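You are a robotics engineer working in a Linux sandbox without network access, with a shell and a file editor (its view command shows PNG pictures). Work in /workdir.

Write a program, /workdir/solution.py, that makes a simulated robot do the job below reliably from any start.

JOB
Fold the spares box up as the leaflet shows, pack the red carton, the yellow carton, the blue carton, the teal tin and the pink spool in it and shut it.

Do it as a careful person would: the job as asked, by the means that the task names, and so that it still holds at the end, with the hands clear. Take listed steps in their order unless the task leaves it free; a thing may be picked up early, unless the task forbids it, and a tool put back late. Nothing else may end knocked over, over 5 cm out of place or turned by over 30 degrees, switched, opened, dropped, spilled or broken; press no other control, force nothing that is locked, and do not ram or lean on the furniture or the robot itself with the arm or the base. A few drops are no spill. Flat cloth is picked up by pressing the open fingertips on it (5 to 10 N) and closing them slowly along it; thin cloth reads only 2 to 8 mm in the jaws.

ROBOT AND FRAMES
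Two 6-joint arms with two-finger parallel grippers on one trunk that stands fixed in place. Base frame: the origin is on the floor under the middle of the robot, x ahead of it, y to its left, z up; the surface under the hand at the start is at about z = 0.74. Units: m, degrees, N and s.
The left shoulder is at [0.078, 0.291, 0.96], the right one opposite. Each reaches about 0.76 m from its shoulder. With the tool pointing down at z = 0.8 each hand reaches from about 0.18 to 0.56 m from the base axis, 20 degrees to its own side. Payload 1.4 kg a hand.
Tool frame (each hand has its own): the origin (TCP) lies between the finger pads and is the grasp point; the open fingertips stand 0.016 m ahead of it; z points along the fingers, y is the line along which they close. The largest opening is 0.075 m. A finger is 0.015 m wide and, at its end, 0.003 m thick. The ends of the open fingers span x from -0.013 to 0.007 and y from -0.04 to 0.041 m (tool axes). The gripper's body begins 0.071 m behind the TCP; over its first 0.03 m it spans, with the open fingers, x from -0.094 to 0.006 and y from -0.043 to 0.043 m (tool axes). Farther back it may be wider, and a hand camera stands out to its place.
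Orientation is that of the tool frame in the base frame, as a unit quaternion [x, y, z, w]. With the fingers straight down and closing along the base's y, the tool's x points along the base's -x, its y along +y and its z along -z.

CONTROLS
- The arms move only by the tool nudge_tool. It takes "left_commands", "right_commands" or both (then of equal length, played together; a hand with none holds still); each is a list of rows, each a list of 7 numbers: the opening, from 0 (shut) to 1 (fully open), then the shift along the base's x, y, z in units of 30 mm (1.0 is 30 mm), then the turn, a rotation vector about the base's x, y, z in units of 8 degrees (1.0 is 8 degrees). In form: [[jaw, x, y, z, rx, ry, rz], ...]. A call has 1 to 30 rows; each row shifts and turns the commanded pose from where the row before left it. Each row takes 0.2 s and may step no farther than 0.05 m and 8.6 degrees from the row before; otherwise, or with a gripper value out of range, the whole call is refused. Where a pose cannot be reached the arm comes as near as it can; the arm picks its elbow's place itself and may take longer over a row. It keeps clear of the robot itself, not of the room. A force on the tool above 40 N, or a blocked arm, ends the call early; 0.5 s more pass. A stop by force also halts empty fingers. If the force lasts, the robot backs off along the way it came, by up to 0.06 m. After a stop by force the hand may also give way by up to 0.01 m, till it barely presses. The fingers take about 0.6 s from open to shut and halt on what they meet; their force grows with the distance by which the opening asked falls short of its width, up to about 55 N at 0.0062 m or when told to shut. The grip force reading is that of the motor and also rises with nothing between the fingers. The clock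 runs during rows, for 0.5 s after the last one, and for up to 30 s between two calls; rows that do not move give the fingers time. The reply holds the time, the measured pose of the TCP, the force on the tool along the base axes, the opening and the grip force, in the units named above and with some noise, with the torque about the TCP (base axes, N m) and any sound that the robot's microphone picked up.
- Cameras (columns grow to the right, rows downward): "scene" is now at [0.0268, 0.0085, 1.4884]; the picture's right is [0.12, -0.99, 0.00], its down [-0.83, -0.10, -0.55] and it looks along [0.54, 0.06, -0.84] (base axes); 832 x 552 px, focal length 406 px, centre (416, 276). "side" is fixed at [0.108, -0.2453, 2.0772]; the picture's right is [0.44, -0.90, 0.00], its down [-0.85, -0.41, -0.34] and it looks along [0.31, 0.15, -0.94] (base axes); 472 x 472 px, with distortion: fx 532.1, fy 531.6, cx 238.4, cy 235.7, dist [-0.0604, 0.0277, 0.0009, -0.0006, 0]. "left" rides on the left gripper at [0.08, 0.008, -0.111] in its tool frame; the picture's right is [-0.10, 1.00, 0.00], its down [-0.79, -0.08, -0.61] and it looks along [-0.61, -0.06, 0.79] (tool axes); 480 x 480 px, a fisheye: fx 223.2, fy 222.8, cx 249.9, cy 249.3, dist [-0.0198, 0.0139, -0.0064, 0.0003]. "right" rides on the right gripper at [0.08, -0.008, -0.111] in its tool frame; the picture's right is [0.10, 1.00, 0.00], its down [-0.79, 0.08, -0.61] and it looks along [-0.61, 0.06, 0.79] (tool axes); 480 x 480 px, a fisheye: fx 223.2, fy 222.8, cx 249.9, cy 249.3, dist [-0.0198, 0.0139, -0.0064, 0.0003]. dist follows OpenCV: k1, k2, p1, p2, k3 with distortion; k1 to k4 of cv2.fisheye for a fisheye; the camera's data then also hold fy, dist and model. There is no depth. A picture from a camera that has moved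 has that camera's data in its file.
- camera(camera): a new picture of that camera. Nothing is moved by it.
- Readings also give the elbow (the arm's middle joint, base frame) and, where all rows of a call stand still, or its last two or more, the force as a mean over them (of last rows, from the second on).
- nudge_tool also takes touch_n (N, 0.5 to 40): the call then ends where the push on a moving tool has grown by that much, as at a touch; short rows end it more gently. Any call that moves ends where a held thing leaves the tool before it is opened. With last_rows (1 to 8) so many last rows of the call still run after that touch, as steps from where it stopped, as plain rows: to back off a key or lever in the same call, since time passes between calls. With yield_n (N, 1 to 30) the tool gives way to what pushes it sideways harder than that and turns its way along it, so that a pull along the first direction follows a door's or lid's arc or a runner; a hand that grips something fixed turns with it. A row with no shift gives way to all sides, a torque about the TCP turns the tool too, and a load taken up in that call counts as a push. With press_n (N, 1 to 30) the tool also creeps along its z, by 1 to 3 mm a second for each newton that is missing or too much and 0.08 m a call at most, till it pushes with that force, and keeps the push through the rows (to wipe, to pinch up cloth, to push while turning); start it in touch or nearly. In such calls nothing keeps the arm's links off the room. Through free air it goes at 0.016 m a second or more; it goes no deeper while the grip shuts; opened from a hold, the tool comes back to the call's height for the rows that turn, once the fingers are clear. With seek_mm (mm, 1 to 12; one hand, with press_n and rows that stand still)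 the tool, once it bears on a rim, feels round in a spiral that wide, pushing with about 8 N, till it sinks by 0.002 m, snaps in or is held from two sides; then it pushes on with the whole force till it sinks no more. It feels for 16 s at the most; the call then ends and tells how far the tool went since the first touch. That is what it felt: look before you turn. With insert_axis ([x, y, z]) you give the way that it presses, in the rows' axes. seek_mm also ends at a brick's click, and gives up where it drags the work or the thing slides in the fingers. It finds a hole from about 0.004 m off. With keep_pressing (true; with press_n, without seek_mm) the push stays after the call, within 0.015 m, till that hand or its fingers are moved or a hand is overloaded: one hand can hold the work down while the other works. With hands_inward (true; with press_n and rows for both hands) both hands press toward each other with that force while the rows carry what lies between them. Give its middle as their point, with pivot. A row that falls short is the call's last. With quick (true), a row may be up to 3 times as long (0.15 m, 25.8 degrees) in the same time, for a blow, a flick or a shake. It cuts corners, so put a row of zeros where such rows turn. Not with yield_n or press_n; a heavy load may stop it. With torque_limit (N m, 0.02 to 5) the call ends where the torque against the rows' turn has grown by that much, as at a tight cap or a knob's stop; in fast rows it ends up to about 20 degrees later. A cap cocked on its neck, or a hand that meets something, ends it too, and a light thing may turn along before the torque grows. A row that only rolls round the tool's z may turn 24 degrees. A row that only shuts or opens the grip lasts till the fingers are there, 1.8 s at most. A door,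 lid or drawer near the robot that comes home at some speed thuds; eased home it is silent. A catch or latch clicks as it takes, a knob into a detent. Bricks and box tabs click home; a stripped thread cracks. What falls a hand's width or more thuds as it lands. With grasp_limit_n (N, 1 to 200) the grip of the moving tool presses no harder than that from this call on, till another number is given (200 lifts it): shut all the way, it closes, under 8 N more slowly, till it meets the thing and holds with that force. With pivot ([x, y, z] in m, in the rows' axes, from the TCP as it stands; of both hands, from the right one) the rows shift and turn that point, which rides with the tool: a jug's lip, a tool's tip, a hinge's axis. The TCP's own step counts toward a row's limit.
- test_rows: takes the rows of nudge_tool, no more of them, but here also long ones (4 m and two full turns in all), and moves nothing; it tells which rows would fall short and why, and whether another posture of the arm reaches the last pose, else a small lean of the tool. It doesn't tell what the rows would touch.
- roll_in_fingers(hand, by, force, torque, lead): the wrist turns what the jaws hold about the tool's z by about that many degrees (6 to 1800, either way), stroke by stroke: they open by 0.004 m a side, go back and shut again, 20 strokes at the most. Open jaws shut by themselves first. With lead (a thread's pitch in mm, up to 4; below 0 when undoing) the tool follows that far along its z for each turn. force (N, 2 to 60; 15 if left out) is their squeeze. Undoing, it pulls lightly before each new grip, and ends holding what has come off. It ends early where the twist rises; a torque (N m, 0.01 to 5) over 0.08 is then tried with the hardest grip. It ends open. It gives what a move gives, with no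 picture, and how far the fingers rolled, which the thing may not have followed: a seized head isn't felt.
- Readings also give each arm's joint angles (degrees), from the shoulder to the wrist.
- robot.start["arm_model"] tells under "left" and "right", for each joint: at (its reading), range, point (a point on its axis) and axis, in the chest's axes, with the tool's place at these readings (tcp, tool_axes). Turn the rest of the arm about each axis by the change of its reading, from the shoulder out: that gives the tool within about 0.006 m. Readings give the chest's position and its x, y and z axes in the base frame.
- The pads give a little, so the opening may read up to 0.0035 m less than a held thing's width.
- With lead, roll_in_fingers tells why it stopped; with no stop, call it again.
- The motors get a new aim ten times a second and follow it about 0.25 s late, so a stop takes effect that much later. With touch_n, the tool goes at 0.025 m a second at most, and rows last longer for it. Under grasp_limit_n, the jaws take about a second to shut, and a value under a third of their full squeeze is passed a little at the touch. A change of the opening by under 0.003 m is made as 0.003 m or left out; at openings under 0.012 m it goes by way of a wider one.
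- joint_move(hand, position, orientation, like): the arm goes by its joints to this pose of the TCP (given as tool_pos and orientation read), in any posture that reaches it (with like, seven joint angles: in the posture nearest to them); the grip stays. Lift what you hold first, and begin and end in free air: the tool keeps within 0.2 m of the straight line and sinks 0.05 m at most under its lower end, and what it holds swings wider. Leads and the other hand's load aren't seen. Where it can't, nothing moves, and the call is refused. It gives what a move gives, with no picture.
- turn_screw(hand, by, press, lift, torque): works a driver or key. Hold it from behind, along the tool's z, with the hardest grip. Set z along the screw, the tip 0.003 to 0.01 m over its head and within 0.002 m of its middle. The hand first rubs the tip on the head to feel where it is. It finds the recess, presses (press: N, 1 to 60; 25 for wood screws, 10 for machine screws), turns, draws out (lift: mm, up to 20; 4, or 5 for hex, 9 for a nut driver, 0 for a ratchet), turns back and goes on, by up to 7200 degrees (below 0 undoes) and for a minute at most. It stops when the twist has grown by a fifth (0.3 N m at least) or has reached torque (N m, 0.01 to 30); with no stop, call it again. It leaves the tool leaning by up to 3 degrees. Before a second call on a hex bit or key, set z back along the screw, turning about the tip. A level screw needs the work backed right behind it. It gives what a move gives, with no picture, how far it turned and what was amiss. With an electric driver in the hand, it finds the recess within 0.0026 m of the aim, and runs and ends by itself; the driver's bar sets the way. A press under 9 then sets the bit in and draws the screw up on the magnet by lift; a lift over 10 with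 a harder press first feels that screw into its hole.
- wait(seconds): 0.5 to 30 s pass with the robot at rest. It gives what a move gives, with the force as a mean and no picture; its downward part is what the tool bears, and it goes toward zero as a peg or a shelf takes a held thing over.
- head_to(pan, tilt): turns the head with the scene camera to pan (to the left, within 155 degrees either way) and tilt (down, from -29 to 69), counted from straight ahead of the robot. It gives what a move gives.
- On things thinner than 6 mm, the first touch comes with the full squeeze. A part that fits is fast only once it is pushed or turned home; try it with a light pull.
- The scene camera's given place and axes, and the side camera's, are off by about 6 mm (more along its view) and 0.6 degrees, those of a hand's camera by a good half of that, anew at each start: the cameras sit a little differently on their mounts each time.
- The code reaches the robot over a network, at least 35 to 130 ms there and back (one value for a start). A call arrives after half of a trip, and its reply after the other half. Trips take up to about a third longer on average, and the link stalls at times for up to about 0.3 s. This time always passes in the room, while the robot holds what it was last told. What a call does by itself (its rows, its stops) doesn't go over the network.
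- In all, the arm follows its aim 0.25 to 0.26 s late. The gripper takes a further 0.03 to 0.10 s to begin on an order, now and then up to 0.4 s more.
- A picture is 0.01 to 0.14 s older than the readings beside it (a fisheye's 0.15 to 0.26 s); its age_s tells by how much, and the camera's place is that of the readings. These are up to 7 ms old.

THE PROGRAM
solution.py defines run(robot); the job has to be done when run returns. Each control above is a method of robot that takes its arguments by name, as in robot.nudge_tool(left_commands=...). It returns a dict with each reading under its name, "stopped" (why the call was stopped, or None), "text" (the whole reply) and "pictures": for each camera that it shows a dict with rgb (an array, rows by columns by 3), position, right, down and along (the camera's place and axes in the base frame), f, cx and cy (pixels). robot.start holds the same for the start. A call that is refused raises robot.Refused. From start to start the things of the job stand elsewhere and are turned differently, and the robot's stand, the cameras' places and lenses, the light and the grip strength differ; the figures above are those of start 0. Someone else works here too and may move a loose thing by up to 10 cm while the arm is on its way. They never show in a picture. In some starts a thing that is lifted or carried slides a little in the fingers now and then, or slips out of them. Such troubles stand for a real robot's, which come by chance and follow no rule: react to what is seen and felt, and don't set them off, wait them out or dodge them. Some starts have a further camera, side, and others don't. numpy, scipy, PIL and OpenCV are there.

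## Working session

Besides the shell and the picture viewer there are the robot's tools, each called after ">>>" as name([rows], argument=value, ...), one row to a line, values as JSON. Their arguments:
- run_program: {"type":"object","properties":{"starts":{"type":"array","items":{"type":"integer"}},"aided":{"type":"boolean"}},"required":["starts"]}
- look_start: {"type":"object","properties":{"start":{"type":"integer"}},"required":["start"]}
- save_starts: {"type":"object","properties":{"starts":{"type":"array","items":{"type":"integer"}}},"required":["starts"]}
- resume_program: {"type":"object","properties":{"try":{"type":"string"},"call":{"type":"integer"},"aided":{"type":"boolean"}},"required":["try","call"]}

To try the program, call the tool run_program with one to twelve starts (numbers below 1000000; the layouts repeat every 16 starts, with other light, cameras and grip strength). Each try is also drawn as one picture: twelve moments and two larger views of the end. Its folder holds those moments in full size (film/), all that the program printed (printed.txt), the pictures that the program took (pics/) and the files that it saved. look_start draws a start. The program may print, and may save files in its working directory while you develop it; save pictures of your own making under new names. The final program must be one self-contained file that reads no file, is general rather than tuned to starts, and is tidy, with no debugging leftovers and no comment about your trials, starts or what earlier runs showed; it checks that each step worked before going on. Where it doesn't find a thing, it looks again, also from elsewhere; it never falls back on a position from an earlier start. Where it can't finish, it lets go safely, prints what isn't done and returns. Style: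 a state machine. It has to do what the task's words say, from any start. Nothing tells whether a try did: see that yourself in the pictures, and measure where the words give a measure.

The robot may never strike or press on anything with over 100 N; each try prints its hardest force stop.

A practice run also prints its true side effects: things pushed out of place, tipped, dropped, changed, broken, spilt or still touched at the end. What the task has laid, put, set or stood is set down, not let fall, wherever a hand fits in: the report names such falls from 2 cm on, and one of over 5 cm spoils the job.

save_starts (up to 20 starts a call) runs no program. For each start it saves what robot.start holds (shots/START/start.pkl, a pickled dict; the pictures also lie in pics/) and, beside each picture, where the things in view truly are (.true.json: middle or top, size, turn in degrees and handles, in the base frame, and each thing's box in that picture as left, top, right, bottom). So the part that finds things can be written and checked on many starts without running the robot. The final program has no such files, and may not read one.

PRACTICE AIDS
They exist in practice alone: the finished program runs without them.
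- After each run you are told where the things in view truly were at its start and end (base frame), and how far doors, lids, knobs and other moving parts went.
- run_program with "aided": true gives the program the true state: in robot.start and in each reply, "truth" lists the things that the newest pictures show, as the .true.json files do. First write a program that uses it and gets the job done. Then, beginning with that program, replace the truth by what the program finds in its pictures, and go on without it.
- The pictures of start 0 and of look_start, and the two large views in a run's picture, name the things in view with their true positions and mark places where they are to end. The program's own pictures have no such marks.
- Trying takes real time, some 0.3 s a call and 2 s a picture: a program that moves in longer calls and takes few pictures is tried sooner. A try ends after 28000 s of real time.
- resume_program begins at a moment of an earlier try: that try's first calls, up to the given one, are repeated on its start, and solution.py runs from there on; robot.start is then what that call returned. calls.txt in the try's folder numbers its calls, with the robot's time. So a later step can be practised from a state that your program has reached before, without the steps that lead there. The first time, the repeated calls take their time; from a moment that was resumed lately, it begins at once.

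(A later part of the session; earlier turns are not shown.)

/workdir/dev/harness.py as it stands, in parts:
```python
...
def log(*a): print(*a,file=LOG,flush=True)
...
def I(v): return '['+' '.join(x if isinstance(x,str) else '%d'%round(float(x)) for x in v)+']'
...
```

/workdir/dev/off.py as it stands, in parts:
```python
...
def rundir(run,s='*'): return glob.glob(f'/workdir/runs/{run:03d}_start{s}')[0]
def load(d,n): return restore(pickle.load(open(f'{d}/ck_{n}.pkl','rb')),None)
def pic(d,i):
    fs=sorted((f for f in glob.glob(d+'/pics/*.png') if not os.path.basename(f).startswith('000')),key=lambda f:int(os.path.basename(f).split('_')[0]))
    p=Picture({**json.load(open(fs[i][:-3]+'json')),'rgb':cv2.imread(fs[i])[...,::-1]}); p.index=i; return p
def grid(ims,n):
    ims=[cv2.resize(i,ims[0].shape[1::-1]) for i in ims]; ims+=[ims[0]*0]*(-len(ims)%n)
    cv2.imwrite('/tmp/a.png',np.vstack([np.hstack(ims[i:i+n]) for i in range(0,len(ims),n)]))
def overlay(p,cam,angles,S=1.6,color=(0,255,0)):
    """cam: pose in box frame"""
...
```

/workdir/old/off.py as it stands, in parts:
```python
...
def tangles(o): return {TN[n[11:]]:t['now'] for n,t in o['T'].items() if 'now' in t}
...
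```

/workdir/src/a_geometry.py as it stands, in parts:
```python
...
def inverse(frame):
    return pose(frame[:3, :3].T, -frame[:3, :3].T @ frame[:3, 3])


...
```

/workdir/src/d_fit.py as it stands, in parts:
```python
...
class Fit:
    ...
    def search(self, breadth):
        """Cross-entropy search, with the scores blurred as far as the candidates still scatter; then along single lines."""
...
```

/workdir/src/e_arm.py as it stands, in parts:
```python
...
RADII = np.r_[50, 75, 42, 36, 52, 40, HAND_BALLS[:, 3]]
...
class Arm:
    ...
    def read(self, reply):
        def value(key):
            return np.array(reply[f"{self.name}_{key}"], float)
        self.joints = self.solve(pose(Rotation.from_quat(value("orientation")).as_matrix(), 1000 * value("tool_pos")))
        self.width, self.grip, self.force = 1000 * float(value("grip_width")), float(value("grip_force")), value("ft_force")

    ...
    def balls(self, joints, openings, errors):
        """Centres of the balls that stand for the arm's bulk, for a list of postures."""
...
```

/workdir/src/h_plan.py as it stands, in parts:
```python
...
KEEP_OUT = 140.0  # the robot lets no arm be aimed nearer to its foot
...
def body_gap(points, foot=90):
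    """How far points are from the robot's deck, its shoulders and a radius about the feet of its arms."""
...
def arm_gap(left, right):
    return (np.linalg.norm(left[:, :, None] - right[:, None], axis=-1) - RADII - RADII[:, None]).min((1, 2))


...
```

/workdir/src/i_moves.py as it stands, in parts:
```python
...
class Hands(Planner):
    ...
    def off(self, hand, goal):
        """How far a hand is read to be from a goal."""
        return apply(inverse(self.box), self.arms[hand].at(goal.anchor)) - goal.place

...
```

View /tmp/a.png

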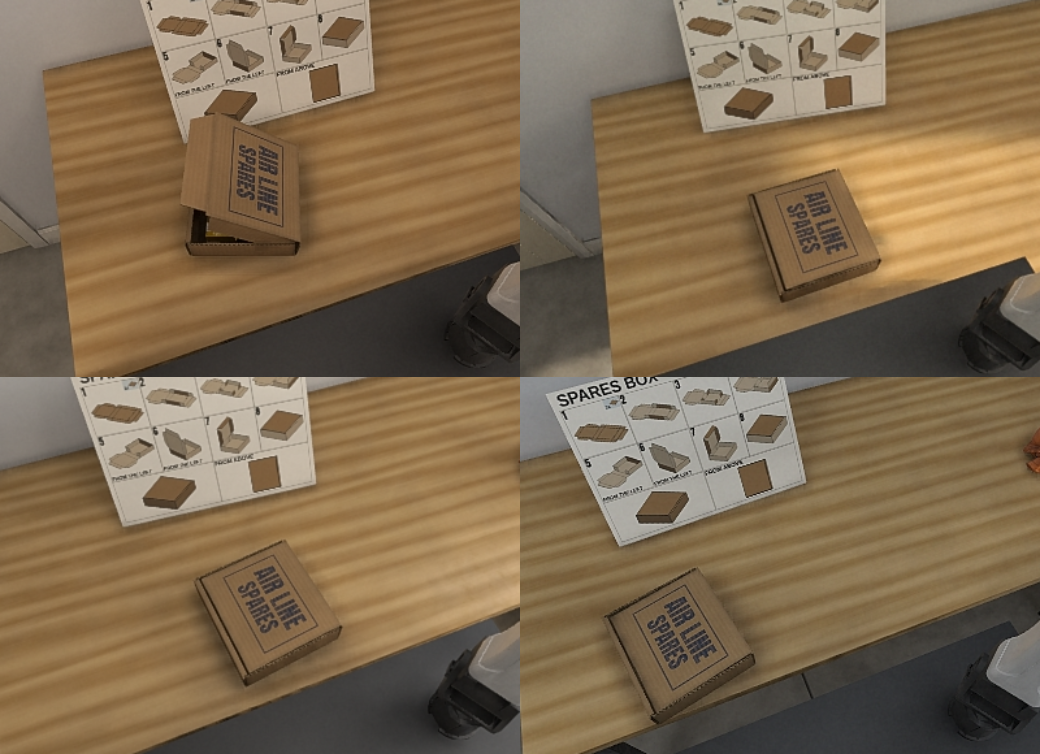

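```bash
cd /workdir && for s in 4 8 11 14 6 9 10 15 1; do echo "== $s"; awk '/^@ [0-9]+ shut/{n++} n==1' runs/081_start$s/log.txt | grep "^=\|swing_lid+2[0-9]\|swing_lid+1[6]\|shut_lid+12\|^#" | sed 's/swing_lid+/s/;s/shut_lid+/S/;s/ w[0-9.]* g[0-9]*//;s/^ *[0-9]* //' | head -8 | cut -c1-125; done
```

```text
== 4
= shut_lid back 0.0/0 [5 32 20 15 35] at [387 -94 5]  
s16 R[0 -65 173] off[0 2 0] F[3 -1 1] L=17 BW=87
s21 L[0 144 99] off[0 0 0] F[2 -2 -1] 
s23 R[0 -40 142] off[1 0 1] F[-2 -2 1] L=27 BW=90 box=[384 -88 6]
s23 R[0 -38 117] off[0 2 2] F[-1 -1 3] L=32 BEn=90 BEf=90 box=[383 -77 6]
s23 R[0 -41 92] off[0 3 3] F[3 -1 2] L=43
s23 R[0 -44 72] off[0 3 2] F[0 0 4] L=58
S12 R[0 -44 76] off[-1 1 -3] F[1 -2 1] L=57 box=[382 -77 6]
== 8
= shut_lid back 0.0/0 [5 32 20 15 35] at [381 -95 8]  
s16 R[0 -62 172] off[-3 3 -1] F[1 -1 1] L=17 BW=89
s21 L[0 144 99] off[0 0 -1] F[2 -1 -1] 
s23 R[0 -40 142] off[-1 1 0] F[1 -2 1] L=29 BW=90 box=[384 -92 7]
s23 R[0 -38 117] off[-2 3 2] F[-1 0 2] L=34 BEn=90 BEf=90 box=[382 -81 8]
s23 R[0 -41 92] off[-2 4 2] F[-1 0 3] L=44 box=[382 -80 8]
s23 R[0 -44 72] off[-3 4 0] F[1 0 4] L=62
S12 R[0 -44 76] off[-3 2 -4] F[1 -1 1] L=60 box=[382 -79 8]
== 11
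= shut_lid back 0.0/0 [5 32 20 15 35] at [373 -114 10]  
s16 R[0 -61 172] off[-1 2 1] F[0 -1 0] L=17 BW=88
s21 L[0 144 99] off[0 1 -1] F[2 -1 0] 
s23 R[0 -40 142] off[-1 0 0] F[0 -2 1] L=29 BW=90 box=[368 -113 9]
s23 R[0 -38 117] off[-2 2 0] F[-1 1 2] L=35 BEn=90 BEf=90 box=[366 -103 9]
s23 R[0 -41 92] off[-2 3 1] F[-1 -1 4] L=47 box=[366 -102 10]
s23 R[0 -44 72] off[-2 2 0] F[0 1 4] L=63
S12 R[0 -44 76] off[-4 1 -3] F[1 -2 1] L=60 box=[365 -101 9]
== 14
= shut_lid back 0.8/1 [5 32 20 15 35] at [342 -146 1]  
s16 R[0 -63 172] off[-1 3 0] F[2 -2 0] L=17 BW=88
s21 L[0 144 99] off[0 0 0] F[1 -2 1] 
s23 R[0 -40 142] off[-1 0 -2] F[-1 -1 0] L=29 BW=90 box=[345 -146 1]
s23 R[0 -38 117] off[-1 3 0] F[-1 0 2] L=37 BEn=90 BEf=90 box=[345 -138 2]
s23 R[0 -41 92] off[-1 2 0] F[0 -1 3] L=48 box=[345 -137 2]
s23 R[0 -44 72] off[-2 2 -1] F[0 0 4] L=65
S12 R[0 -44 76] off[-3 1 -4] F[1 -1 1] L=63 box=[345 -136 2]
== 6
= shut_lid back 0.0/0 [5 32 20 15 35] at [343 -138 6]  
s16 R[0 -64 173] off[1 1 0] F[2 -1 0] L=17 BW=87
s21 L[0 144 99] off[-1 0 0] F[2 -1 0] 
s23 R[0 -40 142] off[0 1 2] F[0 -2 0] L=29 BW=90
s23 R[0 -38 117] off[0 1 1] F[-1 -1 2] L=33 BEn=90 BEf=90 box=[340 -131 7]
s23 R[0 -41 92] off[-1 1 2] F[-1 0 3] L=44
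s23 R[0 -44 72] off[-1 1 1] F[0 1 3] L=60
S12 R[0 -44 76] off[-2 3 -2] F[1 -2 1] L=56 box=[339 -126 7]
== 9
= shut_lid back 0.0/0 [5 32 20 15 35] at [383 -139 -4]  
s16 R[0 -59 171] off[0 3 0] F[1 -1 1] L=22 BW=86
s21 L[0 144 99] off[1 1 -1] F[3 -1 -1] 
s23 R[0 -40 142] off[1 2 2] F[0 -1 2] L=30 BW=90
s23 R[0 -38 117] off[0 3 3] F[0 -2 3] L=34 BEn=90 BEf=90 box=[386 -128 -3]
s23 R[0 -41 92] off[0 3 3] F[0 0 3] L=45
s23 R[0 -44 72] off[0 2 2] F[-2 1 5] L=61
S12 R[0 -44 76] off[0 2 -1] F[0 -3 1] L=56 box=[386 -122 -2]
== 10
= shut_lid back 0.0/0 [5 32 20 15 35] at [379 -94 8]  
s16 R[0 -64 173] off[0 4 1] F[2 -1 0] L=17 BW=88
s21 L[0 144 99] off[-1 1 0] F[3 -2 0] 
s23 R[0 -40 142] off[0 2 2] F[0 -2 2] L=29 BW=90 box=[376 -95 8]
s23 R[0 -38 117] off[-2 2 4] F[-1 0 3] L=32 BEn=90 BEf=90 box=[374 -83 8]
s23 R[0 -41 92] off[-2 3 3] F[0 -1 3] Fl=74 L=44
s23 R[0 -44 72] off[-3 1 3] F[0 0 3] L=59
S12 R[0 -44 76] off[-3 1 -1] F[-1 -2 1] L=56 box=[373 -81 8]
== 15
= shut_lid back 0.0/0 [5 32 20 15 35] at [443 -100 -17]  
s16 R[0 -65 173] off[1 2 1] F[2 1 0] L=18 BW=87
s21 L[0 144 99] off[0 1 -2] F[-2 0 0] 
s23 R[0 -40 142] off[1 1 2] F[-1 -2 1] L=29 BW=90
s23 R[0 -38 117] off[1 2 3] F[0 0 3] L=37 BEn=90 BEf=90 box=[435 -92 -17]
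s23 R[0 -41 92] off[1 1 2] F[1 -1 2] L=49 Wf=87 box=[436 -92 -17]
s23 R[0 -44 72] off[1 1 1] F[0 1 3] L=65
S12 R[0 -44 76] off[-1 -1 -3] F[0 -3 0] L=64
== 1
= shut_lid back 0.1/0 [7 31 20 15 35] at [390 -92 7]  
s16 R[0 -28 158] off[1 -8 18] F[-1 -7 9] L=65 BW=55 box=[391 -88 8]
s21 L[0 144 99] off[0 1 0] F[1 0 1] BW=58
s23 R[0 -40 142] off[-1 4 1] F[0 1 1] L=63 BW=57 box=[388 -66 8]
s23 R[0 -38 117] off[1 1 8] F[-1 -2 4] BEn=88 WT=87 BW=58 box=[387 -59 9]
s23 R[0 -41 92] off[5 -2 16] F[-2 -3 7] BEn=91 BW=59 BEf=91 box=[387 -57 9]
s23 R[0 -44 72] off[4 -6 -2] F[0 -2 4] L=66 BEn=86 BW=51 BEf=86 box=[383 -34 9]
S12 R[0 -44 76] off[-3 1 -8] F[1 -2 -1] L=45 BW=49 box=[378 -13 9]
```

```bash
cd /workdir && for s in 4 8 11 14 6 9 10 15; do echo "== $s" $(awk '/^@ [0-9]+ shut/{n++} n>=1' runs/081_start$s/log.txt | grep "^# [0-9T]" | sed 's/^# [0-9]* look //;s/TROUBLE \(.\{12\}\).*/<<\1>>/;s/ [0-9]*s$/;/;s/d\[[^]]*\] //' | head -7); done | cut -c1-520;  awk '/^@ [0-9]+ shut/{n++} n==2' runs/081_start15/log.txt | grep -v "rise+\|plan\|withdraw" | sed 's/swing_lid+/s/;s/shut_lid+/S/;s/ w[0-9.]* g[0-9]*//;s/^ *//' | cut -c1-130 | head -40
```

```text
== 4 83 135 0.91 err[5 -2 0] BW 92(90) L 56(57) Fl 77(74); 84 178 0.93 err[4 -3 0] BW 90(90) L 79(78) Fl 93(96); 85 192 0.95 err[5 -2 0] BW 90(90) L 92(92) Fl 88(88);
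== 8 87 114 0.79 err[-3 -3 0] BW 92(90) L 58(60) Fl 82(74); 88 169 0.84 err[-3 -4 0] BW 90(89) L 78(80) Fl 93(94); 89 177 0.93 err[-2 -2 0] BW 90(89) L 94(94) Fl 88(86);
== 11 90 118 0.79 err[6 0 1] BW 92(90) L 59(60) Fl 81(75); 91 168 0.91 err[5 -2 1] BW 90(90) L 79(80) Fl 95(95); 92 153 0.88 err[6 -1 1] BW 91(90) L 91(92) Fl 88(88);
== 14 126 127 0.89 err[-4 -2 -1] BW 97(90) L 55(63) Fl 89(74); 127 182 0.93 err[-4 1 -1] BW 89(88) L 81(81) Fl 92(93); 128 171 0.95 err[-4 2 0] BW 87(87) L 91(91) Fl 88(88);
== 6 88 107 0.86 err[1 5 0] BW 92(90) L 55(56) Fl 70(74); # <<the wings do>> 89 238 0.98 err[1 4 0] BW 45(46) L 29(27) Fl 73(74); 90 99 0.71 err[6 -21 1] BW 87(90) L 67(48) Fl 73(74); 91 99 0.62 err[5 -28 1] BW 91(90) L 82(57) Fl 89(80); 92 242 0.96 err[2 5 0] BW 49(49) L 40(39) Fl 92(89); 93 129 0.95 err[2 5 1] BW 90(90) L 64(64) Fl 88(89);
== 9 84 115 0.91 err[-2 -1 -1] BW 92(90) L 54(56) Fl 73(74); # <<the wings do>> 85 204 0.94 err[-2 0 0] BW 45(46) L 29(28) Fl 71(74); 86 105 0.91 err[-2 0 -1] BW 90(90) L 55(55) Fl 74(74); # <<the wings do>> 87 196 0.97 err[-2 0 0] BW 44(46) L 31(29) Fl 72(74); 88 113 0.88 err[-1 0 -1] BW 89(88) L 40(40) Fl 76(74);
== 10 84 100 0.72 err[5 -9 0] BW 104(90) L 42(56) Fl 80(74); # <<the wings do>> 85 273 0.97 err[2 1 0] BW 48(47) L 28(28) Fl 73(74); 87 140 0.90 err[2 2 0] BW 93(90) L 66(68) Fl 67(66); 88 185 0.93 err[2 1 0] BW 87(87) L 83(82) Fl 96(92); 89 163 0.92 err[2 3 0] BW 89(89) L 93(93) Fl 88(87);
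== 15 91 107 0.69 err[7 -2 0] BW 84(90) L 88(64) Fl 95(75); 92 165 0.88 err[8 -2 0] BW 54(52) L 49(52) Fl 82(76); 93 144 0.80 err[8 -5 0] BW 89(87) L 79(77) Fl 94(75); 94 165 0.92 err[9 -1 0] BW 52(52) L 52(52) Fl 84(76); 95 152 0.79 err[8 -3 0] BW 90(89) L 79(80) Fl 90(72); 96 131 0.80 err[11 1 0] BW 79(82) L 70(65) Fl 73(46); 97 125 0.73 err[9 -3 0] BW 88(89) L 85(85) Fl 92(47);
@ 751 shut t=1818
= shut_lid back 0.0/0 [5 32 20 15 35] at [430 -120 -17]  
753 s12 L[0 96 25] off[3 8 -1] F[-1 2 0] Wn=87 L=52 BEn=87 BW=51 Wf=87 BEf=87 box=[422 -121 -17]
755 s15 R[0 -124 58] off[-1 0 -1] F[1 0 0] 
756 s16 R[0 -74 64] off[-3 -8 -5] F[-1 -4 2] L=62 BEn=90 BW=90 BEf=90
757 s21 L[0 144 99] off[1 1 -2] F[6 -1 -1] Wn=88 Fl=75 L=66 box=[421 -121 -18]
758 s23 R[0 -41 92] off[-1 3 1] F[0 0 0] L=65 BEn=89 BW=83 Wf=88 BEf=89
759 s23 R[0 -44 72] off[-2 -2 -4] F[0 0 2] L=79 BW=86
760 S12 R[0 -44 76] off[-5 -3 -8] F[1 -1 -1] L=78 BW=87 box=[421 -120 -18]
# 762 look 93 144 0.80 d[0 -5 -1] err[8 -5 0] BW 89(87) L 79(77) Fl 94(75) 1s
763 S23 L[0 68 94] off[-1 10 -3] F[-7 3 1] Fl=76 L=79 BW=86
764 S24 L[0 68 49]off[5 17 19]F[-3 7 12] R[0 -43 51]off[-4 -1 11]F[-2 -5 14] L=81
765 S25 R[0 -43 121] off[1 -2 -1] F[0 0 -1] box=[421 -125 -18]
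766 S26 L[0 144 99] off[-1 1 -4] F[-1 0 -1] L=58 BW=76 box=[419 -129 -18]
# 770 look 94 165 0.92 d[0 -5 0] err[9 -1 0] BW 52(52) L 52(52) Fl 84(76) 1s
```

```bash
cd /workdir && cat > sh1 <<'E'
#!/bin/bash
# sh1 RUN START HANDLER N [lines] [skip]: log of the Nth turn of a state
awk "/^@ [0-9]+ $3/{n++} /^@/{on=(n==$4 && \$3==\"$3\")} on" /workdir/runs/$(printf %03d $1)_start$2/log.txt | grep -v "rise+\|  plan\|withdraw\|settle+" | sed 's/ (the readings are from after the stop)//;s/; the commanded pose is now the measured one//;s/^ *//;s/^\([0-9]* ...\)[a-z_]*+/\1/;s/ [0-9]*s$//;s/ g0//' | cut -c1-135 | tail -n +${6:-1} | head -${5:-40}
E
chmod +x sh1; ./sh1 81 1 shut 3 22 10; echo; ./sh1 81 4 shut 1 16 18
```

```text
892 shu12 R[0 -44 76] off[0 7 8] F[-2 -1 2] w56.2 L=64 BEn=89 BW=83 BEf=89
# 894 look 108 118 0.84 d[-3 9 1] err[0 -1 -1] BW 85(83) L 63(64) Fl 77(72)
895 tuc4 L[0 116 147] off[0 1 0] F[0 -1 -1] w32.0 Wn=87
897 tuc6 L[0 71 117] off[0 0 2] F[0 1 1] w32.0 Fl=84 L=67 BW=84
898 tuc9 L[0 60 110]off[-1 5 -4]F[1 2 1] R[0 -44 83]off[1 0 -4]F[-4 -3 1] Fl=104 L=69
899 tuc9 L[0 49 108]off[-1 4 -3]F[-1 3 1] R[0 -44 83]off[1 0 -4]F[0 -2 0] Fl=127 box=[363 63 12]
900 tuc9 L[1 64 80]off[-2 -5 4]F[-2 3 3] R[0 -44 69]off[0 1 9]F[-1 -4 10] Fl=128 L=74 BW=85
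901 tuc9 L[1 71 70]off[-2 -7 4]F[-1 1 3] R[0 -44 67]off[1 2 13]F[0 -2 8] Fl=126 L=77 BW=86
902 tuc9 L[2 77 61]off[-2 -7 4]F[0 1 2] R[0 -44 64]off[1 4 16]F[0 -3 8] Fl=125 L=78 BEn=90 BW=90 BEf=90
903 tuc9 L[2 81 53]off[-2 -9 5]F[-1 0 2] R[0 -44 61]off[1 4 19]F[-2 -3 12] L=80
904 tuc11 R[0 -44 57] off[1 4 23] F[-3 -5 13] w55.8 
! 905 ['stopped in row 4 (left hand): the held thing left the tool']
907 tuc12 L[0 144 99] off[-1 1 0] F[0 0 -1] w32.0 Fl=72 L=70 box=[363 64 12]
# 909 look 109 130 0.86 d[1 -1 0] err[1 -1 -1] BW 92(90) L 69(70) Fl 70(72)
910 shu12 R[0 -44 76] off[1 6 5] F[1 -1 4] w55.9 L=61
# 912 look 110 107 0.84 d[0 2 0] err[0 0 -1] BW 91(90) L 61(61) Fl 72(72)
913 tuc4 L[0 121 137] off[0 1 1] F[-1 0 -2] w32.0 
916 tuc6 L[0 75 108] off[0 2 -1] F[0 1 2] w32.1 Fl=84 L=66
917 tuc9 L[0 64 103]off[-1 6 -4]F[0 3 2] R[0 -44 79]off[0 4 2]F[0 -2 5] Fl=104 L=69 BW=88
918 tuc9 L[1 55 101]off[-1 6 -4]F[-1 3 1] R[0 -44 79]off[0 3 1]F[-1 -3 7] Fl=123 L=70 BEn=89 BW=86 BEf=89
919 tuc9 L[1 63 81]off[-2 -1 1]F[-1 1 3] R[0 -44 69]off[0 3 10]F[-1 -3 8] Fl=124 L=74
920 tuc9 L[2 68 72]off[-2 -3 3]F[-1 4 2] R[0 -44 67]off[0 3 13]F[-1 -4 10] Fl=123 L=76 BW=87

693 tuc9 L[1 58 110]off[-1 7 -5]F[-1 4 -1] R[0 -44 83]off[-2 -3 -7]F[-1 -3 2] Fl=110 L=64
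694 tuc9 L[1 46 109]off[-2 7 -6]F[0 4 2] R[0 -44 83]off[-2 -3 -7]F[0 -2 0] Fl=133 L=66 BEn=89 BW=88 BEf=89
695 tuc9 L[1 60 83]off[-2 -1 -1]F[0 3 1] R[0 -44 69]off[-3 -1 1]F[-1 -2 3] Fl=131 L=72 box=[382 -77 6]
696 tuc9 L[2 66 73]off[-3 -6 3]F[0 2 1] R[0 -44 67]off[-2 -1 1]F[0 -2 3] Fl=133 L=74 BEn=90 BEf=90
697 tuc9 L[2 74 63]off[-3 -10 7]F[2 0 -1] R[0 -44 64]off[-2 -1 1]F[-1 -1 4] Fl=132 L=75 BW=90
698 tuc9 L[3 81 52]off[-2 -14 9]F[-1 1 2] R[0 -44 61]off[-2 0 1]F[0 -2 2] L=78 box=[382 -76 6]
699 tuc11 R[0 -44 57] off[-2 0 5] F[-2 -3 6] w56.0 g2 
700 tuc12 L[0 144 99] off[0 0 0] F[0 -1 -2] w31.6 Fl=96
# 702 look 84 178 0.93 d[-1 0 0] err[4 -3 0] BW 90(90) L 79(78) Fl 93(96)
703 shu23 L[0 68 94] off[-1 2 -1] F[0 0 -1] w31.6 L=79
704 shu24 L[0 68 49]off[-7 9 -1]F[-1 3 8] R[0 -43 51]off[-1 0 -1]F[-1 -3 8] Fl=88 L=92
705 shu25 R[0 -43 121] off[0 0 -1] F[-1 0 -1] w61.6 
706 shu26 L[0 144 99] off[1 2 0] F[1 0 -1] w75.0 
# 710 look 85 192 0.95 d[1 0 0] err[5 -2 0] BW 90(90) L 92(92) Fl 88(88)
```

```bash
cd /workdir && ./sh1 81 9 shut 3 9; echo; ./sh1 81 9 shut 6 9;  echo; ./sh1 81 1 lid 1 16; ./sm 81 4 6 8 9 10 11 14 15 | sed 's/^\([0-9]*\):.*click/\1:/;s/ R .*//;s/<<\(.\{12\}\)[^>]*>>/<<\1>>/g' | cut -c1-260
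```

```text
@ 721 shut t=1690
= shut_lid back 0.0/0 [5 32 20 15 35] at [385 -90 -1]  
723 swi12 L[0 96 25] off[1 6 -1] F[-1 2 1] w0.0 g46 L=29 BW=46 box=[387 -97 -1]
725 swi15 R[0 -140 50] off[0 -1 1] F[3 -1 0] w0.0 g46 L=28 BEn=87 BW=50
726 swi16 R[0 -79 69] off[-1 -4 -4] F[1 -4 2] w0.0 g46 L=49 BEn=90 BW=90 BEf=90
727 swi21 L[0 144 99] off[0 0 0] F[1 0 -1] w31.8 L=50 Wf=86 box=[387 -96 -1]
728 swi23 R[0 -38 117] off[-2 -1 -6] F[0 -1 -1] w70.3 L=37 BEn=89 BW=77 BEf=89 box=[385 -52 0]
729 swi23 R[0 -41 92] off[0 1 -2] F[1 -1 1] w73.5 L=46 BW=79
730 swi23 R[0 -44 72] off[0 -1 -4] F[1 0 3] w73.5 g1 L=49 BW=85

@ 786 shut t=1831
= shut_lid back 0.4/1 [5 30 20 15 35] at [379 28 1]  
788 swi12 L[0 96 25] off[1 5 -2] F[0 2 0] w0.0 g46 IW=94 box=[380 20 1]
790 swi15 R[0 -140 51] off[1 0 0] F[1 -1 0] w0.0 g41 L=29 BEn=87 BW=51
791 swi16 R[0 -80 69] off[0 -3 -2] F[-2 -4 2] w0.0 g42 L=46 BEn=90 BW=90 BEf=90
792 swi21 L[0 144 99] off[0 0 0] F[1 0 -3] w31.8 L=47 box=[380 20 2]
793 swi23 R[0 -40 142] off[-1 -1 -4] F[-1 -1 -1] w39.9 L=40 Wf=85 BW=82 box=[379 31 2]
794 swi23 R[0 -38 117] off[0 2 -1] F[0 0 0] w70.3 L=48 BEn=89 BW=85 BEf=89
795 swi23 R[0 -41 92] off[0 3 0] F[1 0 2] w73.5 L=54 BEn=90 Wf=87 BW=89 BEf=90

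@ 517 lid t=1216
520 look 64 131 0.87 d[-1 -1 0] err[-1 -1 0] 
521 tak3 R[-102 0 22] off[0 1 0] F[0 0 2] w40.4 
522 clo1 R[-102 0 22] off[-1 -1 -1] F[-1 -1 0] w2.3 g34 box=[421 -127 -1]
524 lea1 R[-99 2 22] off[0 -1 0] F[0 -1 0] w35.6 box=[454 -157 -21]
528 look 65 236 0.94 d[-1 2 0] err[-3 0 0] 
= raise_lid back 7.8/2 [1 43 46 30] at [451 -157 -21] {'lthings': 2} moved
531 look 66 217 0.91 d[1 -1 0] err[-3 -1 0] 
532 tak3 L[-102 43 22] off[-1 0 -1] F[0 0 0] w40.0 
533 clo1 L[-102 43 22] off[-1 -1 -2] F[0 0 2] w2.3 g33 box=[453 -157 -21]
535 rai22 L[-102 48 31] off[0 2 -2] F[1 0 -1] w2.3 g33 L=-1 box=[455 -152 -20] tilt11
536 rai23 R[0 -305 59] off[10 -12 1] F[1 -3 -1] w65.8 g1 box=[460 -147 -19] tilt10
537 rai24 L[-102 43 22]off[0 11 -4]F[-1 3 7] R[0 -257 130]off[16 -9 8]F[5 -4 0] Fl=2 L=24 Sn=91 BW=15 box=[463 -144 -19]
538 rai25 R[0 -257 130] off[7 -2 4] F[1 2 1] w14.0 g1 L=26
539 clo1 R[0 -257 130] off[5 -1 4] F[0 0 1] w2.3 g33 
541 rai27 R[0 -19 195] off[2 3 3] F[0 -2 1] w2.3 g33 Fl=-2 L=66 BEn=88 BW=53 box=[463 -145 -19]
10: FW90,WT80,IW102 FW90,WT86,IW94 ~ BW33,L6 ~ Wf87,BW34,L7 ~ !483 <<a hand fell >> Wn2,BW36,L6 Wn58,BW35,L7 ~ Wn87,BW35,L6 Fl74,BW24,L7
11: FW90,WT74(90),IW104(90) ~ BW31,L7 ~ Wf86,BW35,L8 ~ Wn60,BW36,L8 ~ Wn88,BW36,L6 Fl74,BW23,L9 ~R Y ~B T P BW92,L59,Fl81(75) BW90,L79,Fl95 BW91,L91,Fl88 END 750 t=1803 cpu 239 SHUT
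14:  Sf10 Sf89 Sn1 ~ ~ Sn89 ~ BEf84,Sf89 BEn23,Sn87 ~ BEn92(86),Sn87 FEf7,Sf90 FEf80,Sf90 ~ FEf84,Sf89 FEn26(32),Sn87 ~ FEn83,Sn90 IW9(14) FW36,IW14 !441['stopped in row 13 (right hand): the force on the tool passed its lim FW90,WT78,IW102 FW90,WT84(90),IW95(8
15: FW89,WT77,IW102 FW90,WT81(89),IW99(90) ~ BW30,L8 ~ Wf87,BW33,L8 ~ !492 <<a hand fell >> Wn-0,BW35,L7 !515 <<a hand fell >> Wn-1,BW35,L6 ~ Wn59,BW34,L6 ~ Wn86,BW35,L3 Fl75,BW23,L7
4: FW90,WT90,IW93 ~ BW33,L5 ~ Wf86,BW35,L7 ~ Wn55,BW35,L8 ~ Wn87,BW36,L6 Fl79(74),BW25,L7
6:  Sn9 Sn91 Sf0 ~ Sf89 ~ BEf88,Sf87 ~ BEn90,Sn88 ~ FEf81,Sf86 FEf85,Sf85 ~ FEn83,Sn89 IW10 FW36,IW14 ~ FW91,WT75(84),IW101(95) FW91,WT75(91),IW104(88) ~ BW29,L10 ~ Wf85,BW35,L7 ~ Wn57,BW35,L6 ~ Wn89,BW35,L4 Fl74,BW25,L7 ~R Y <<the yellow c>> Y ~B T P BW92,L55
8:  Sn7 Sn91 Sf-0 ~ Sf89 BEf87,Sf87 ~ BEn89,Sn90 ~ FEf83,Sf88 ~ FEn83,Sn89 IW10 FW37,IW13 !343 <<a hand fell >> FW89,WT88(82),IW98 <<the left han>> FW88,WT93,IW92(85) FW89,WT97,IW89 ~ BW32,L6 Wf67,BW35,L8 ~ Wf86,BW36,L7 ~ !492 <<a hand fell >> Wn5,BW35,L7 Wn56
9: FW91,WT81,IW103 FW90,WT91,IW93 ~ BW28,L10 ~ Wf86,BW30,L10 ~ Wn56,BW31,L9 ~ Wn87,BW32,L8 Fl78,BW21,L10
```

```bash
cd /workdir && for s in 8 10 11 12 15; do grep -A1 "out of reach" runs/081_start$s/log.txt | grep -v "^--" | sed 's/^ *//' | head -4 | cut -c1-190; done; grep "^# 8[34][0-9] look" runs/081_start15/log.txt; grep -B4 "can't reach" runs/081_start11/log.txt | cut -c1-170
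```

```text
! 343 ['left hand out of reach, approached as far as the arm can: row 4 (row 4: the arm would meet the other arm; short by 0.006 m and 1.0 degrees)']
343 squeeze_home+3 L[-1 88 8] off[2 -12 -4] F[0 3 12] w9.0 g55 WT=81
! 492 ["right hand out of reach, approached as far as the arm can: row 6 (row 6: the arm would meet the robot's body; short by 0.004 m and 3.0 degrees)"]
492 bend+29 R[-76 -183 164] off[-58 -37 -30] F[0 -2 0] w2.3 g35 Fl=-5 Wn=12 BW=37
! 483 ["right hand out of reach, approached as far as the arm can: row 8 (row 8: the arm would meet the robot's body; short by 0.004 m and 3.0 degrees)"]
483 bend+29 R[-76 -174 170] off[-58 -41 -31] F[0 0 0] w2.4 g34 Fl=-7 Wn=17 BW=38
! 371 ['left hand out of reach, approached as far as the arm can: row 2 (row 2: the arm would meet the other arm; short by 0.005 m and 1.0 degrees)']
371 squeeze_home+3 L[-10 88 8] off[3 -11 -1] F[0 1 9] w9.0 g55 
! 317 ['left hand out of reach, approached as far as the arm can: row 9 (row 9: the arm would meet the other arm; short by 0.012 m and 0.0 degrees)']
317 rise+4 L[-69 170 39] off[1 3 -16] F[0 0 -1] w59.5 g0 
! 319 ['right hand out of reach, approached as far as the arm can: row 1 (row 1: the arm would meet the other arm; short by 0.004 m and 0.0 degrees)']
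319 withdraw+8 R[70 91 82] off[-3 0 -13] F[1 -1 0] w38.2 g0 
! 492 ["right hand out of reach, approached as far as the arm can: row 8 (row 8: the arm would meet the robot's body; short by 0.004 m and 3.0 degrees)"]
492 bend+29 R[-76 -178 168] off[-58 -41 -32] F[-1 0 0] w2.2 g36 Wn=16 Fl=-6 BW=36 box=[405 -136 -13]
! 515 ["right hand out of reach, approached as far as the arm can: row 6 (row 6: the arm would meet the robot's body; short by 0.003 m and 3.0 degrees)"]
515 bend+29 R[-76 -165 174] off[-57 -48 -32] F[0 -2 -1] w2.2 g36 Wn=13 Fl=-10 L=9 BW=39
# 833 look 101 116 0.67 d[0 -2 0] err[8 -3 1] BW 88(88) L 85(85) Fl 92(40) 4s
# 841 look 102 93 0.58 d[0 0 0] err[8 -3 1] BW 87(84) L 90(69) Fl 88(34) 4s
# 845 look 103 102 0.67 d[1 -2 0] err[8 -5 0] BW 87(82) L 92(62) Fl 88(34) 4s
    388 settle+4 L[11 64 88] off[-13 30 -33] F[-1 2 1] w0.0 g41 box=[408 -109 -2]
    389 settle+4 L[13 58 96] off[-14 30 -33] F[0 1 0] w0.0 g42 
    390 press_tabs+9 L[14 57 86] off[-16 31 -35] F[-1 1 23] w0.0 g42 IW=107
    390 press_tabs+10 L[14 57 116] off[-16 31 -65] F[-1 1 23] w0.0 g42 
# TROUBLE the left hand can't reach its place move<go<go<press_tabs
```

```bash
cd /workdir && cat > dev/short.py <<'E'
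# short.py RUNS: my model's gaps where the robot fell short
exec(open('/workdir/dev/off.py').read())
for r in sys.argv[1:]:
  for d in sorted(glob.glob('/workdir/runs/%03d_*'%int(r))):
    last=None
    for n,c,kw,rep in pickle.load(open(d+'/calls.pkl','rb')):
        if 'out of reach' in rep['text']:
            m=re.search(r"(\w+) hand out of reach.*\(row \d+: ([^;]*)",rep['text'])
            if m.groups()==last: continue
            last=m.groups(); j=load(d,0) if os.path.exists(d+'/ck_0.pkl') else load(d,re.search(r'ck_(\d+)',glob.glob(d+'/ck_*')[0])[1])
            B={}
            for h,a in j.arms.items(): a.read(rep); B[h]=a.balls(a.joints[None],[a.width],0*a.errors)
            g=(body_gap(B[m[1]],KEEP_OUT)-RADII)[0]; k=g.argsort()[:2]
            print(d[-7:],n,m[1],m[2][-16:],'body',*('%d:%.0f%s'%(i,g[i],I(B[m[1]][0,i])) for i in k),'arms %.0f'%arm_gap(B['left'],B['right'])[0],I(j.arms[m[1]].joints))
E
python3 dev/short.py 77 81; sed -n '/def aim_here/,/^$/p;/def posture(/,/^$/p;/def postures(/,/^$/p' src/e_arm.py; head -22 src/a_geometry.py | tail -14
```

```text
start13 227 left et the other arm body 11:46[236 -95 835] 10:93[274 -119 856] arms 22 [-61 56 71 26 -14 -25]
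_start3 502 right the robot's body body 11:-1[122 -353 953] 12:19[207 -384 890] arms 173 [-42 5 139 51 -44 -22]
_start5 670 right the robot's body body 11:-0[119 -358 948] 12:29[207 -400 896] arms 177 [-46 0 141 48 -45 -21]
start10 483 right the robot's body body 11:1[115 -363 981] 32:23[222 -338 878] arms 168 [-48 3 136 58 -38 -19]
start11 371 left et the other arm body 11:79[269 -124 838] 0:132[217 82 1050] arms 32 [-54 70 44 57 -21 -53]
start12 317 left et the other arm body 11:35[225 -75 851] 18:66[251 -188 835] arms 15 [-64 56 69 32 -3 -8]
start12 319 right et the other arm body 0:145[300 -218 1083] 1:183[352 -201 1126] arms 15 [19 62 49 80 0 -10]
start12 321 left et the other arm body 11:35[225 -75 852] 18:59[245 -193 836] arms 14 [-64 56 68 32 -3 -8]
start12 323 right et the other arm body 0:144[300 -219 1083] 1:182[352 -201 1127] arms 15 [19 62 49 80 0 -10]
start12 325 left et the other arm body 11:35[225 -75 852] 18:59[245 -193 836] arms 15 [-64 56 68 32 -3 -8]
start12 327 right et the other arm body 0:145[300 -218 1083] 1:182[352 -201 1127] arms 14 [19 62 49 80 0 -10]
start15 492 right the robot's body body 11:1[113 -365 974] 12:24[190 -406 907] arms 156 [-50 4 136 58 -41 -22]
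_start8 343 left et the other arm body 11:103[293 -132 840] 0:137[230 94 1052] arms 35 [-51 70 45 61 -19 -68]
_start8 492 right the robot's body body 11:1[121 -358 970] 28:28[226 -345 887] arms 166 [-45 1 137 54 -39 -18]
    def aim_here(self, opening):
        """Takes the measured pose as the commanded one."""
        self.aim, self.lead = self.joints.copy(), np.zeros(6)
        self.goal = Goal(self.at(), self.tool[:3, :3], min(opening, OPEN))

    def postures(self, goals):
        """The joints at some goals, and their aims: beyond by as much as the goals' forces make them give."""
        joints = self.joints_for(np.array([goal.tool for goal in goals]))
        tools, points, hinges = self.chain(joints)
        levers = apply(tools, [[goal.anchor] for goal in goals]) - points
        return joints, joints + (np.cross(hinges, levers) * [[goal.force] for goal in goals]).sum(-1) / STIFFNESS

    def posture(self, goal):
        return self.postures([goal])[1][0]

from enum import Enum
from itertools import product

import cv2
import numpy as np
from numpy.lib.stride_tricks import sliding_window_view
from scipy import ndimage
from scipy.optimize import least_squares
from scipy.spatial.transform import Rotation

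X, Y, Z = np.eye(3)
TABLE_Z = 740.0
```

```bash
cd /workdir && ./sh1 81 3 inner_wall 1 24 2 | cut -c1-120; echo; ./sh1 81 4 inner_wall 1 11 7 | cut -c1-120; python3 - <<'E'
exec(open('/workdir/dev/off.py').read())
d=rundir(81,3); L=pickle.load(open(d+'/looks.pkl','rb'))[-1]
A={**L['angles'],**tangles(L['T'])}
grid([overlay(pic(d,i),inverse(L['after'])@c,A,1.1) for i,c in L['views']],2)
E
```

```text
= roll_over front 2.3/1 [1 -7 -4 19 4 -64 50 36] at [402 -179 4]  
343 look 39 206 0.91 d[0 0 0] err[-1 1 0] 
344 hol3 R[4 -64 11] off[1 0 1] F[-1 0 2] w59.8 
345 hol4 R[4 -64 3] off[-2 1 4] F[-2 -2 21] w59.8 box=[404 -179 4]
348 look 40 149 0.85 d[2 1 0] err[-1 1 0] 
349 rol16 L[-7 83 84] off[-1 -7 0] F[-5 9 -1] w43.6 WT=7 IW=23 FW=90 FEf=90 Sf=85 FEn=90
350 rol17 L[-7 58 51] off[-2 0 0] F[-1 5 9] w36.0 WT=59 IW=39 FW=91 FEf=98 FEn=99
! 351 ['stopped in row 14 (left hand): the held thing left the tool']
353 rol18 L[-7 59 14] off[0 0 4] F[-2 8 8] w34.2 g3 WT=68 IW=78 FEf=93 FEn=93 box=[405 -178 4]
354 sin4 L[-7 63 7] off[-1 -4 -2] F[0 6 8] w35.6 g10 Sn=88
! 355 ['stopped in row 15 (left hand): the held thing left the tool']
357 rol21 L[-7 85 8] off[1 -1 -2] F[1 3 4] w12.6 g4 IW=112 FW=90 FEf=90 Sf=88 FEn=90 box=[405 -177 4]
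358 rol25 L[-7 88 8]off[1 -1 -2]F[3 -2 3] R[4 -64 15]off[-3 0 -5]F[0 0 -1] WT=67
359 squ2 L[-7 88 8] off[2 -8 -3] F[0 2 8] w9.4 g37 WT=66 IW=113 box=[407 -184 4]
360 squ3 L[-7 88 8] off[1 -7 -6] F[-1 2 21] w9.4 g37 WT=67 box=[407 -185 4]
361 squ6 L[-7 88 4] off[1 -7 -2] F[-1 3 22] w9.7 g20 
362 squ6 L[-7 88 4] off[1 -7 -2] F[-1 3 22] w9.7 g16 
363 squ6 L[-7 88 4] off[1 -7 -2] F[0 1 20] w9.7 g10 
364 squ7 L[-7 88 8] off[3 -7 2] F[2 -1 0] w30.2 g1 WT=55 IW=101 FW=88 FEf=89 FEn=89 box=[405 -177 4] tilt1
# 370 look 41 212 0.82 d[4 9 0] err[0 2 -1] FW 53(84) WT 41(48) IW 59(87)

= roll_over front 0.5/0 [1 -1 0 8 -2 -57 53 36] at [432 -107 7]  moved
337 look 39 213 0.91 d[0 0 0] err[3 -3 -1] 
338 hol3 R[-2 -57 11] off[0 1 0] F[0 1 1] w59.9 
339 hol4 R[-2 -57 3] off[-4 0 1] F[-3 -3 22] w59.9 
342 look 40 201 0.92 d[1 1 0] err[4 -2 -1] 
343 rol16 L[-1 83 84] off[2 -8 0] F[-5 7 0] w43.4 WT=7 IW=22 FW=90 FEf=90 FEn=90 Sn=89
344 rol17 L[-1 58 51] off[2 -4 -6] F[0 1 7] w36.4 g5 WT=64 IW=46 FW=91 FEf=95 FEn=95
345 rol18 L[-1 59 14] off[1 -1 8] F[-1 3 6] w33.3 g2 WT=84 IW=58 FW=90 FEf=93 FEn=91
346 sin4 L[-1 63 7] off[-2 -1 -1] F[-1 6 6] w34.4 g8 WT=95 IW=54 FW=91 FEf=92 FEn=90 Sn=90 box=[430 -104 8]
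! 347 ['stopped in row 12 (right hand): the force on the tool passed its limit at 40 N']
349 rol21 L[-1 85 8] off[3 -3 -1] F[1 4 1] w13.4 g5 WT=69 IW=108 FW=90 FEf=90 box=[431 -103 7]
```

View /tmp/a.png

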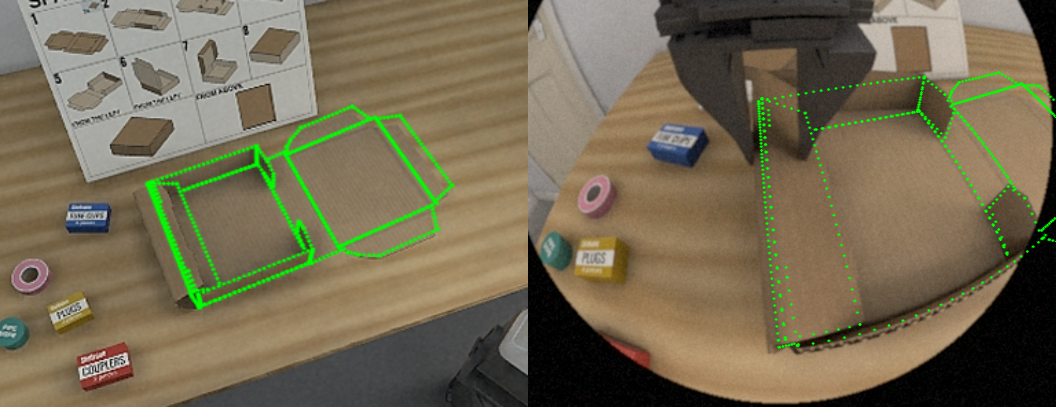

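```bash
cd /workdir && python3 - <<'E'
import glob,re
for d in sorted(glob.glob('runs/081_*'))+sorted(glob.glob('runs/077_*')):
    S={}; out=[]
    for l in open(d+'/log.txt'):
        if not l.startswith('#'): S.update(re.findall(r'(WT|Sf|Sn)=(-?\d+)',l))
        m=re.search(r'(roll_over\+2[15]|roll_over\+1[78]|sink\+4|squeeze_home\+[236]) .\[-?\d+ -?\d+ (\d+)\] ?off\[-?\d+ -?\d+ (-?\d+)\]',l)
        if m and len(out)<13: out.append('%s:z%d/%s'%(m[1][0]+m[1].split('+')[1],int(m[2])+int(m[3]),S.get('WT'))+('(S%s,%s)'%(S['Sn'],S['Sf']) if '+17' in m[1] else ''))
        if l.startswith('!') and 'click' in l: out.append('CLICK'*l.count('click'))
    if out: print(d[5:8]+d[14:],*out)
E
```

```text
0811 r17:z44/64(S89,83) r18:z15/96 s4:z4/97 r21:z6/69 r25:z6/69 s2:z5/69 s3:z2/71 s6:z2/73 s6:z1/77 s6:z1/77 CLICKCLICK
08110 r17:z42/73(S87,86) r18:z18/97 s4:z5/98 r21:z8/69 r25:z9/69 s2:z7/69 s3:z5/70 s6:z5/73 CLICKCLICK s6:z2/79
08111 r17:z42/74(S87,86) r18:z18/98 s4:z5/97 r21:z9/69 r25:z8/69 s2:z7/70 s3:z7/70 s2:z5/75 s3:z2/76 s6:z2/77 s6:z2/78 s6:z2/78 CLICKCLICK
08114 r17:z33/90(S89,89) r18:z15/98 s4:z4/97 r21:z7/69 CLICKCLICK r25:z5/80 s2:z3/80 s3:z-2/81
08115 r17:z34/89(S89,85) r18:z17/98 s4:z5/97 r21:z7/69 r25:z5/78 s2:z4/78 s3:z-2/79 CLICKCLICK s6:z-2/79
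0813 r17:z51/59(S87,85) r18:z18/68 s4:z5/68 r21:z6/68 r25:z6/67 s2:z5/66 s3:z2/67 s6:z2/67 s6:z2/67 s6:z2/67 r17:z31/48(S88,88) r18:z5/51 s4:z4/51
0814 r17:z45/64(S89,84) r18:z22/84 s4:z6/95 r21:z7/69 r25:z6/74 s2:z5/76 s3:z3/76 s6:z3/78 s6:z3/78 s6:z3/79 CLICKCLICK
0816 r17:z39/80(S88,85) r18:z22/98 s4:z13/98 CLICKCLICK r21:z7/80 r25:z5/84 s2:z4/84 s3:z2/85
0818 r17:z44/72(S87,86) r18:z20/97 s4:z12/98 CLICKCLICK r21:z9/80 r25:z6/82 s2:z4/82 s3:z4/81
0819 r17:z37/82(S89,85) r18:z18/97 s4:z9/98 r21:z11/69 r25:z11/69 s2:z10/69 s3:z6/70 s6:z5/79 CLICKCLICK s6:z-1/80
0770 r17:z39/77(S88,84) r18:z16/98 s4:z8/98 r21:z11/69 s2:z5/79 s3:z1/79 CLICKCLICK s6:z1/79
07713 r17:z47/66(S86,84) r18:z21/76 s4:z4/84 r21:z7/71 s2:z5/71 s3:z2/72 s6:z2/73 s6:z0/74 s6:z0/74 CLICKCLICK
0772 r17:z36/84(S89,85) r18:z19/98 s4:z6/98 r21:z6/69 s2:z5/69 s3:z3/71 s6:z2/74 s6:z1/77 s6:z1/77 CLICKCLICK
0773 r17:z37/85(S89,88) r18:z13/98 s4:z4/97 r21:z6/77 s2:z6/78 s3:z3/78 CLICKCLICK s6:z3/79
0775 r17:z50/60(S89,84) r18:z20/88 s4:z4/97 r21:z7/69 s2:z4/78 s3:z1/79 CLICKCLICK s6:z1/79
0777 r17:z38/86(S89,87) r18:z20/98 s4:z11/98 s4:z6/98 r21:z8/69 s2:z6/70 s3:z4/71 s6:z3/72 s6:z2/79 CLICKCLICK s6:z2/79
```

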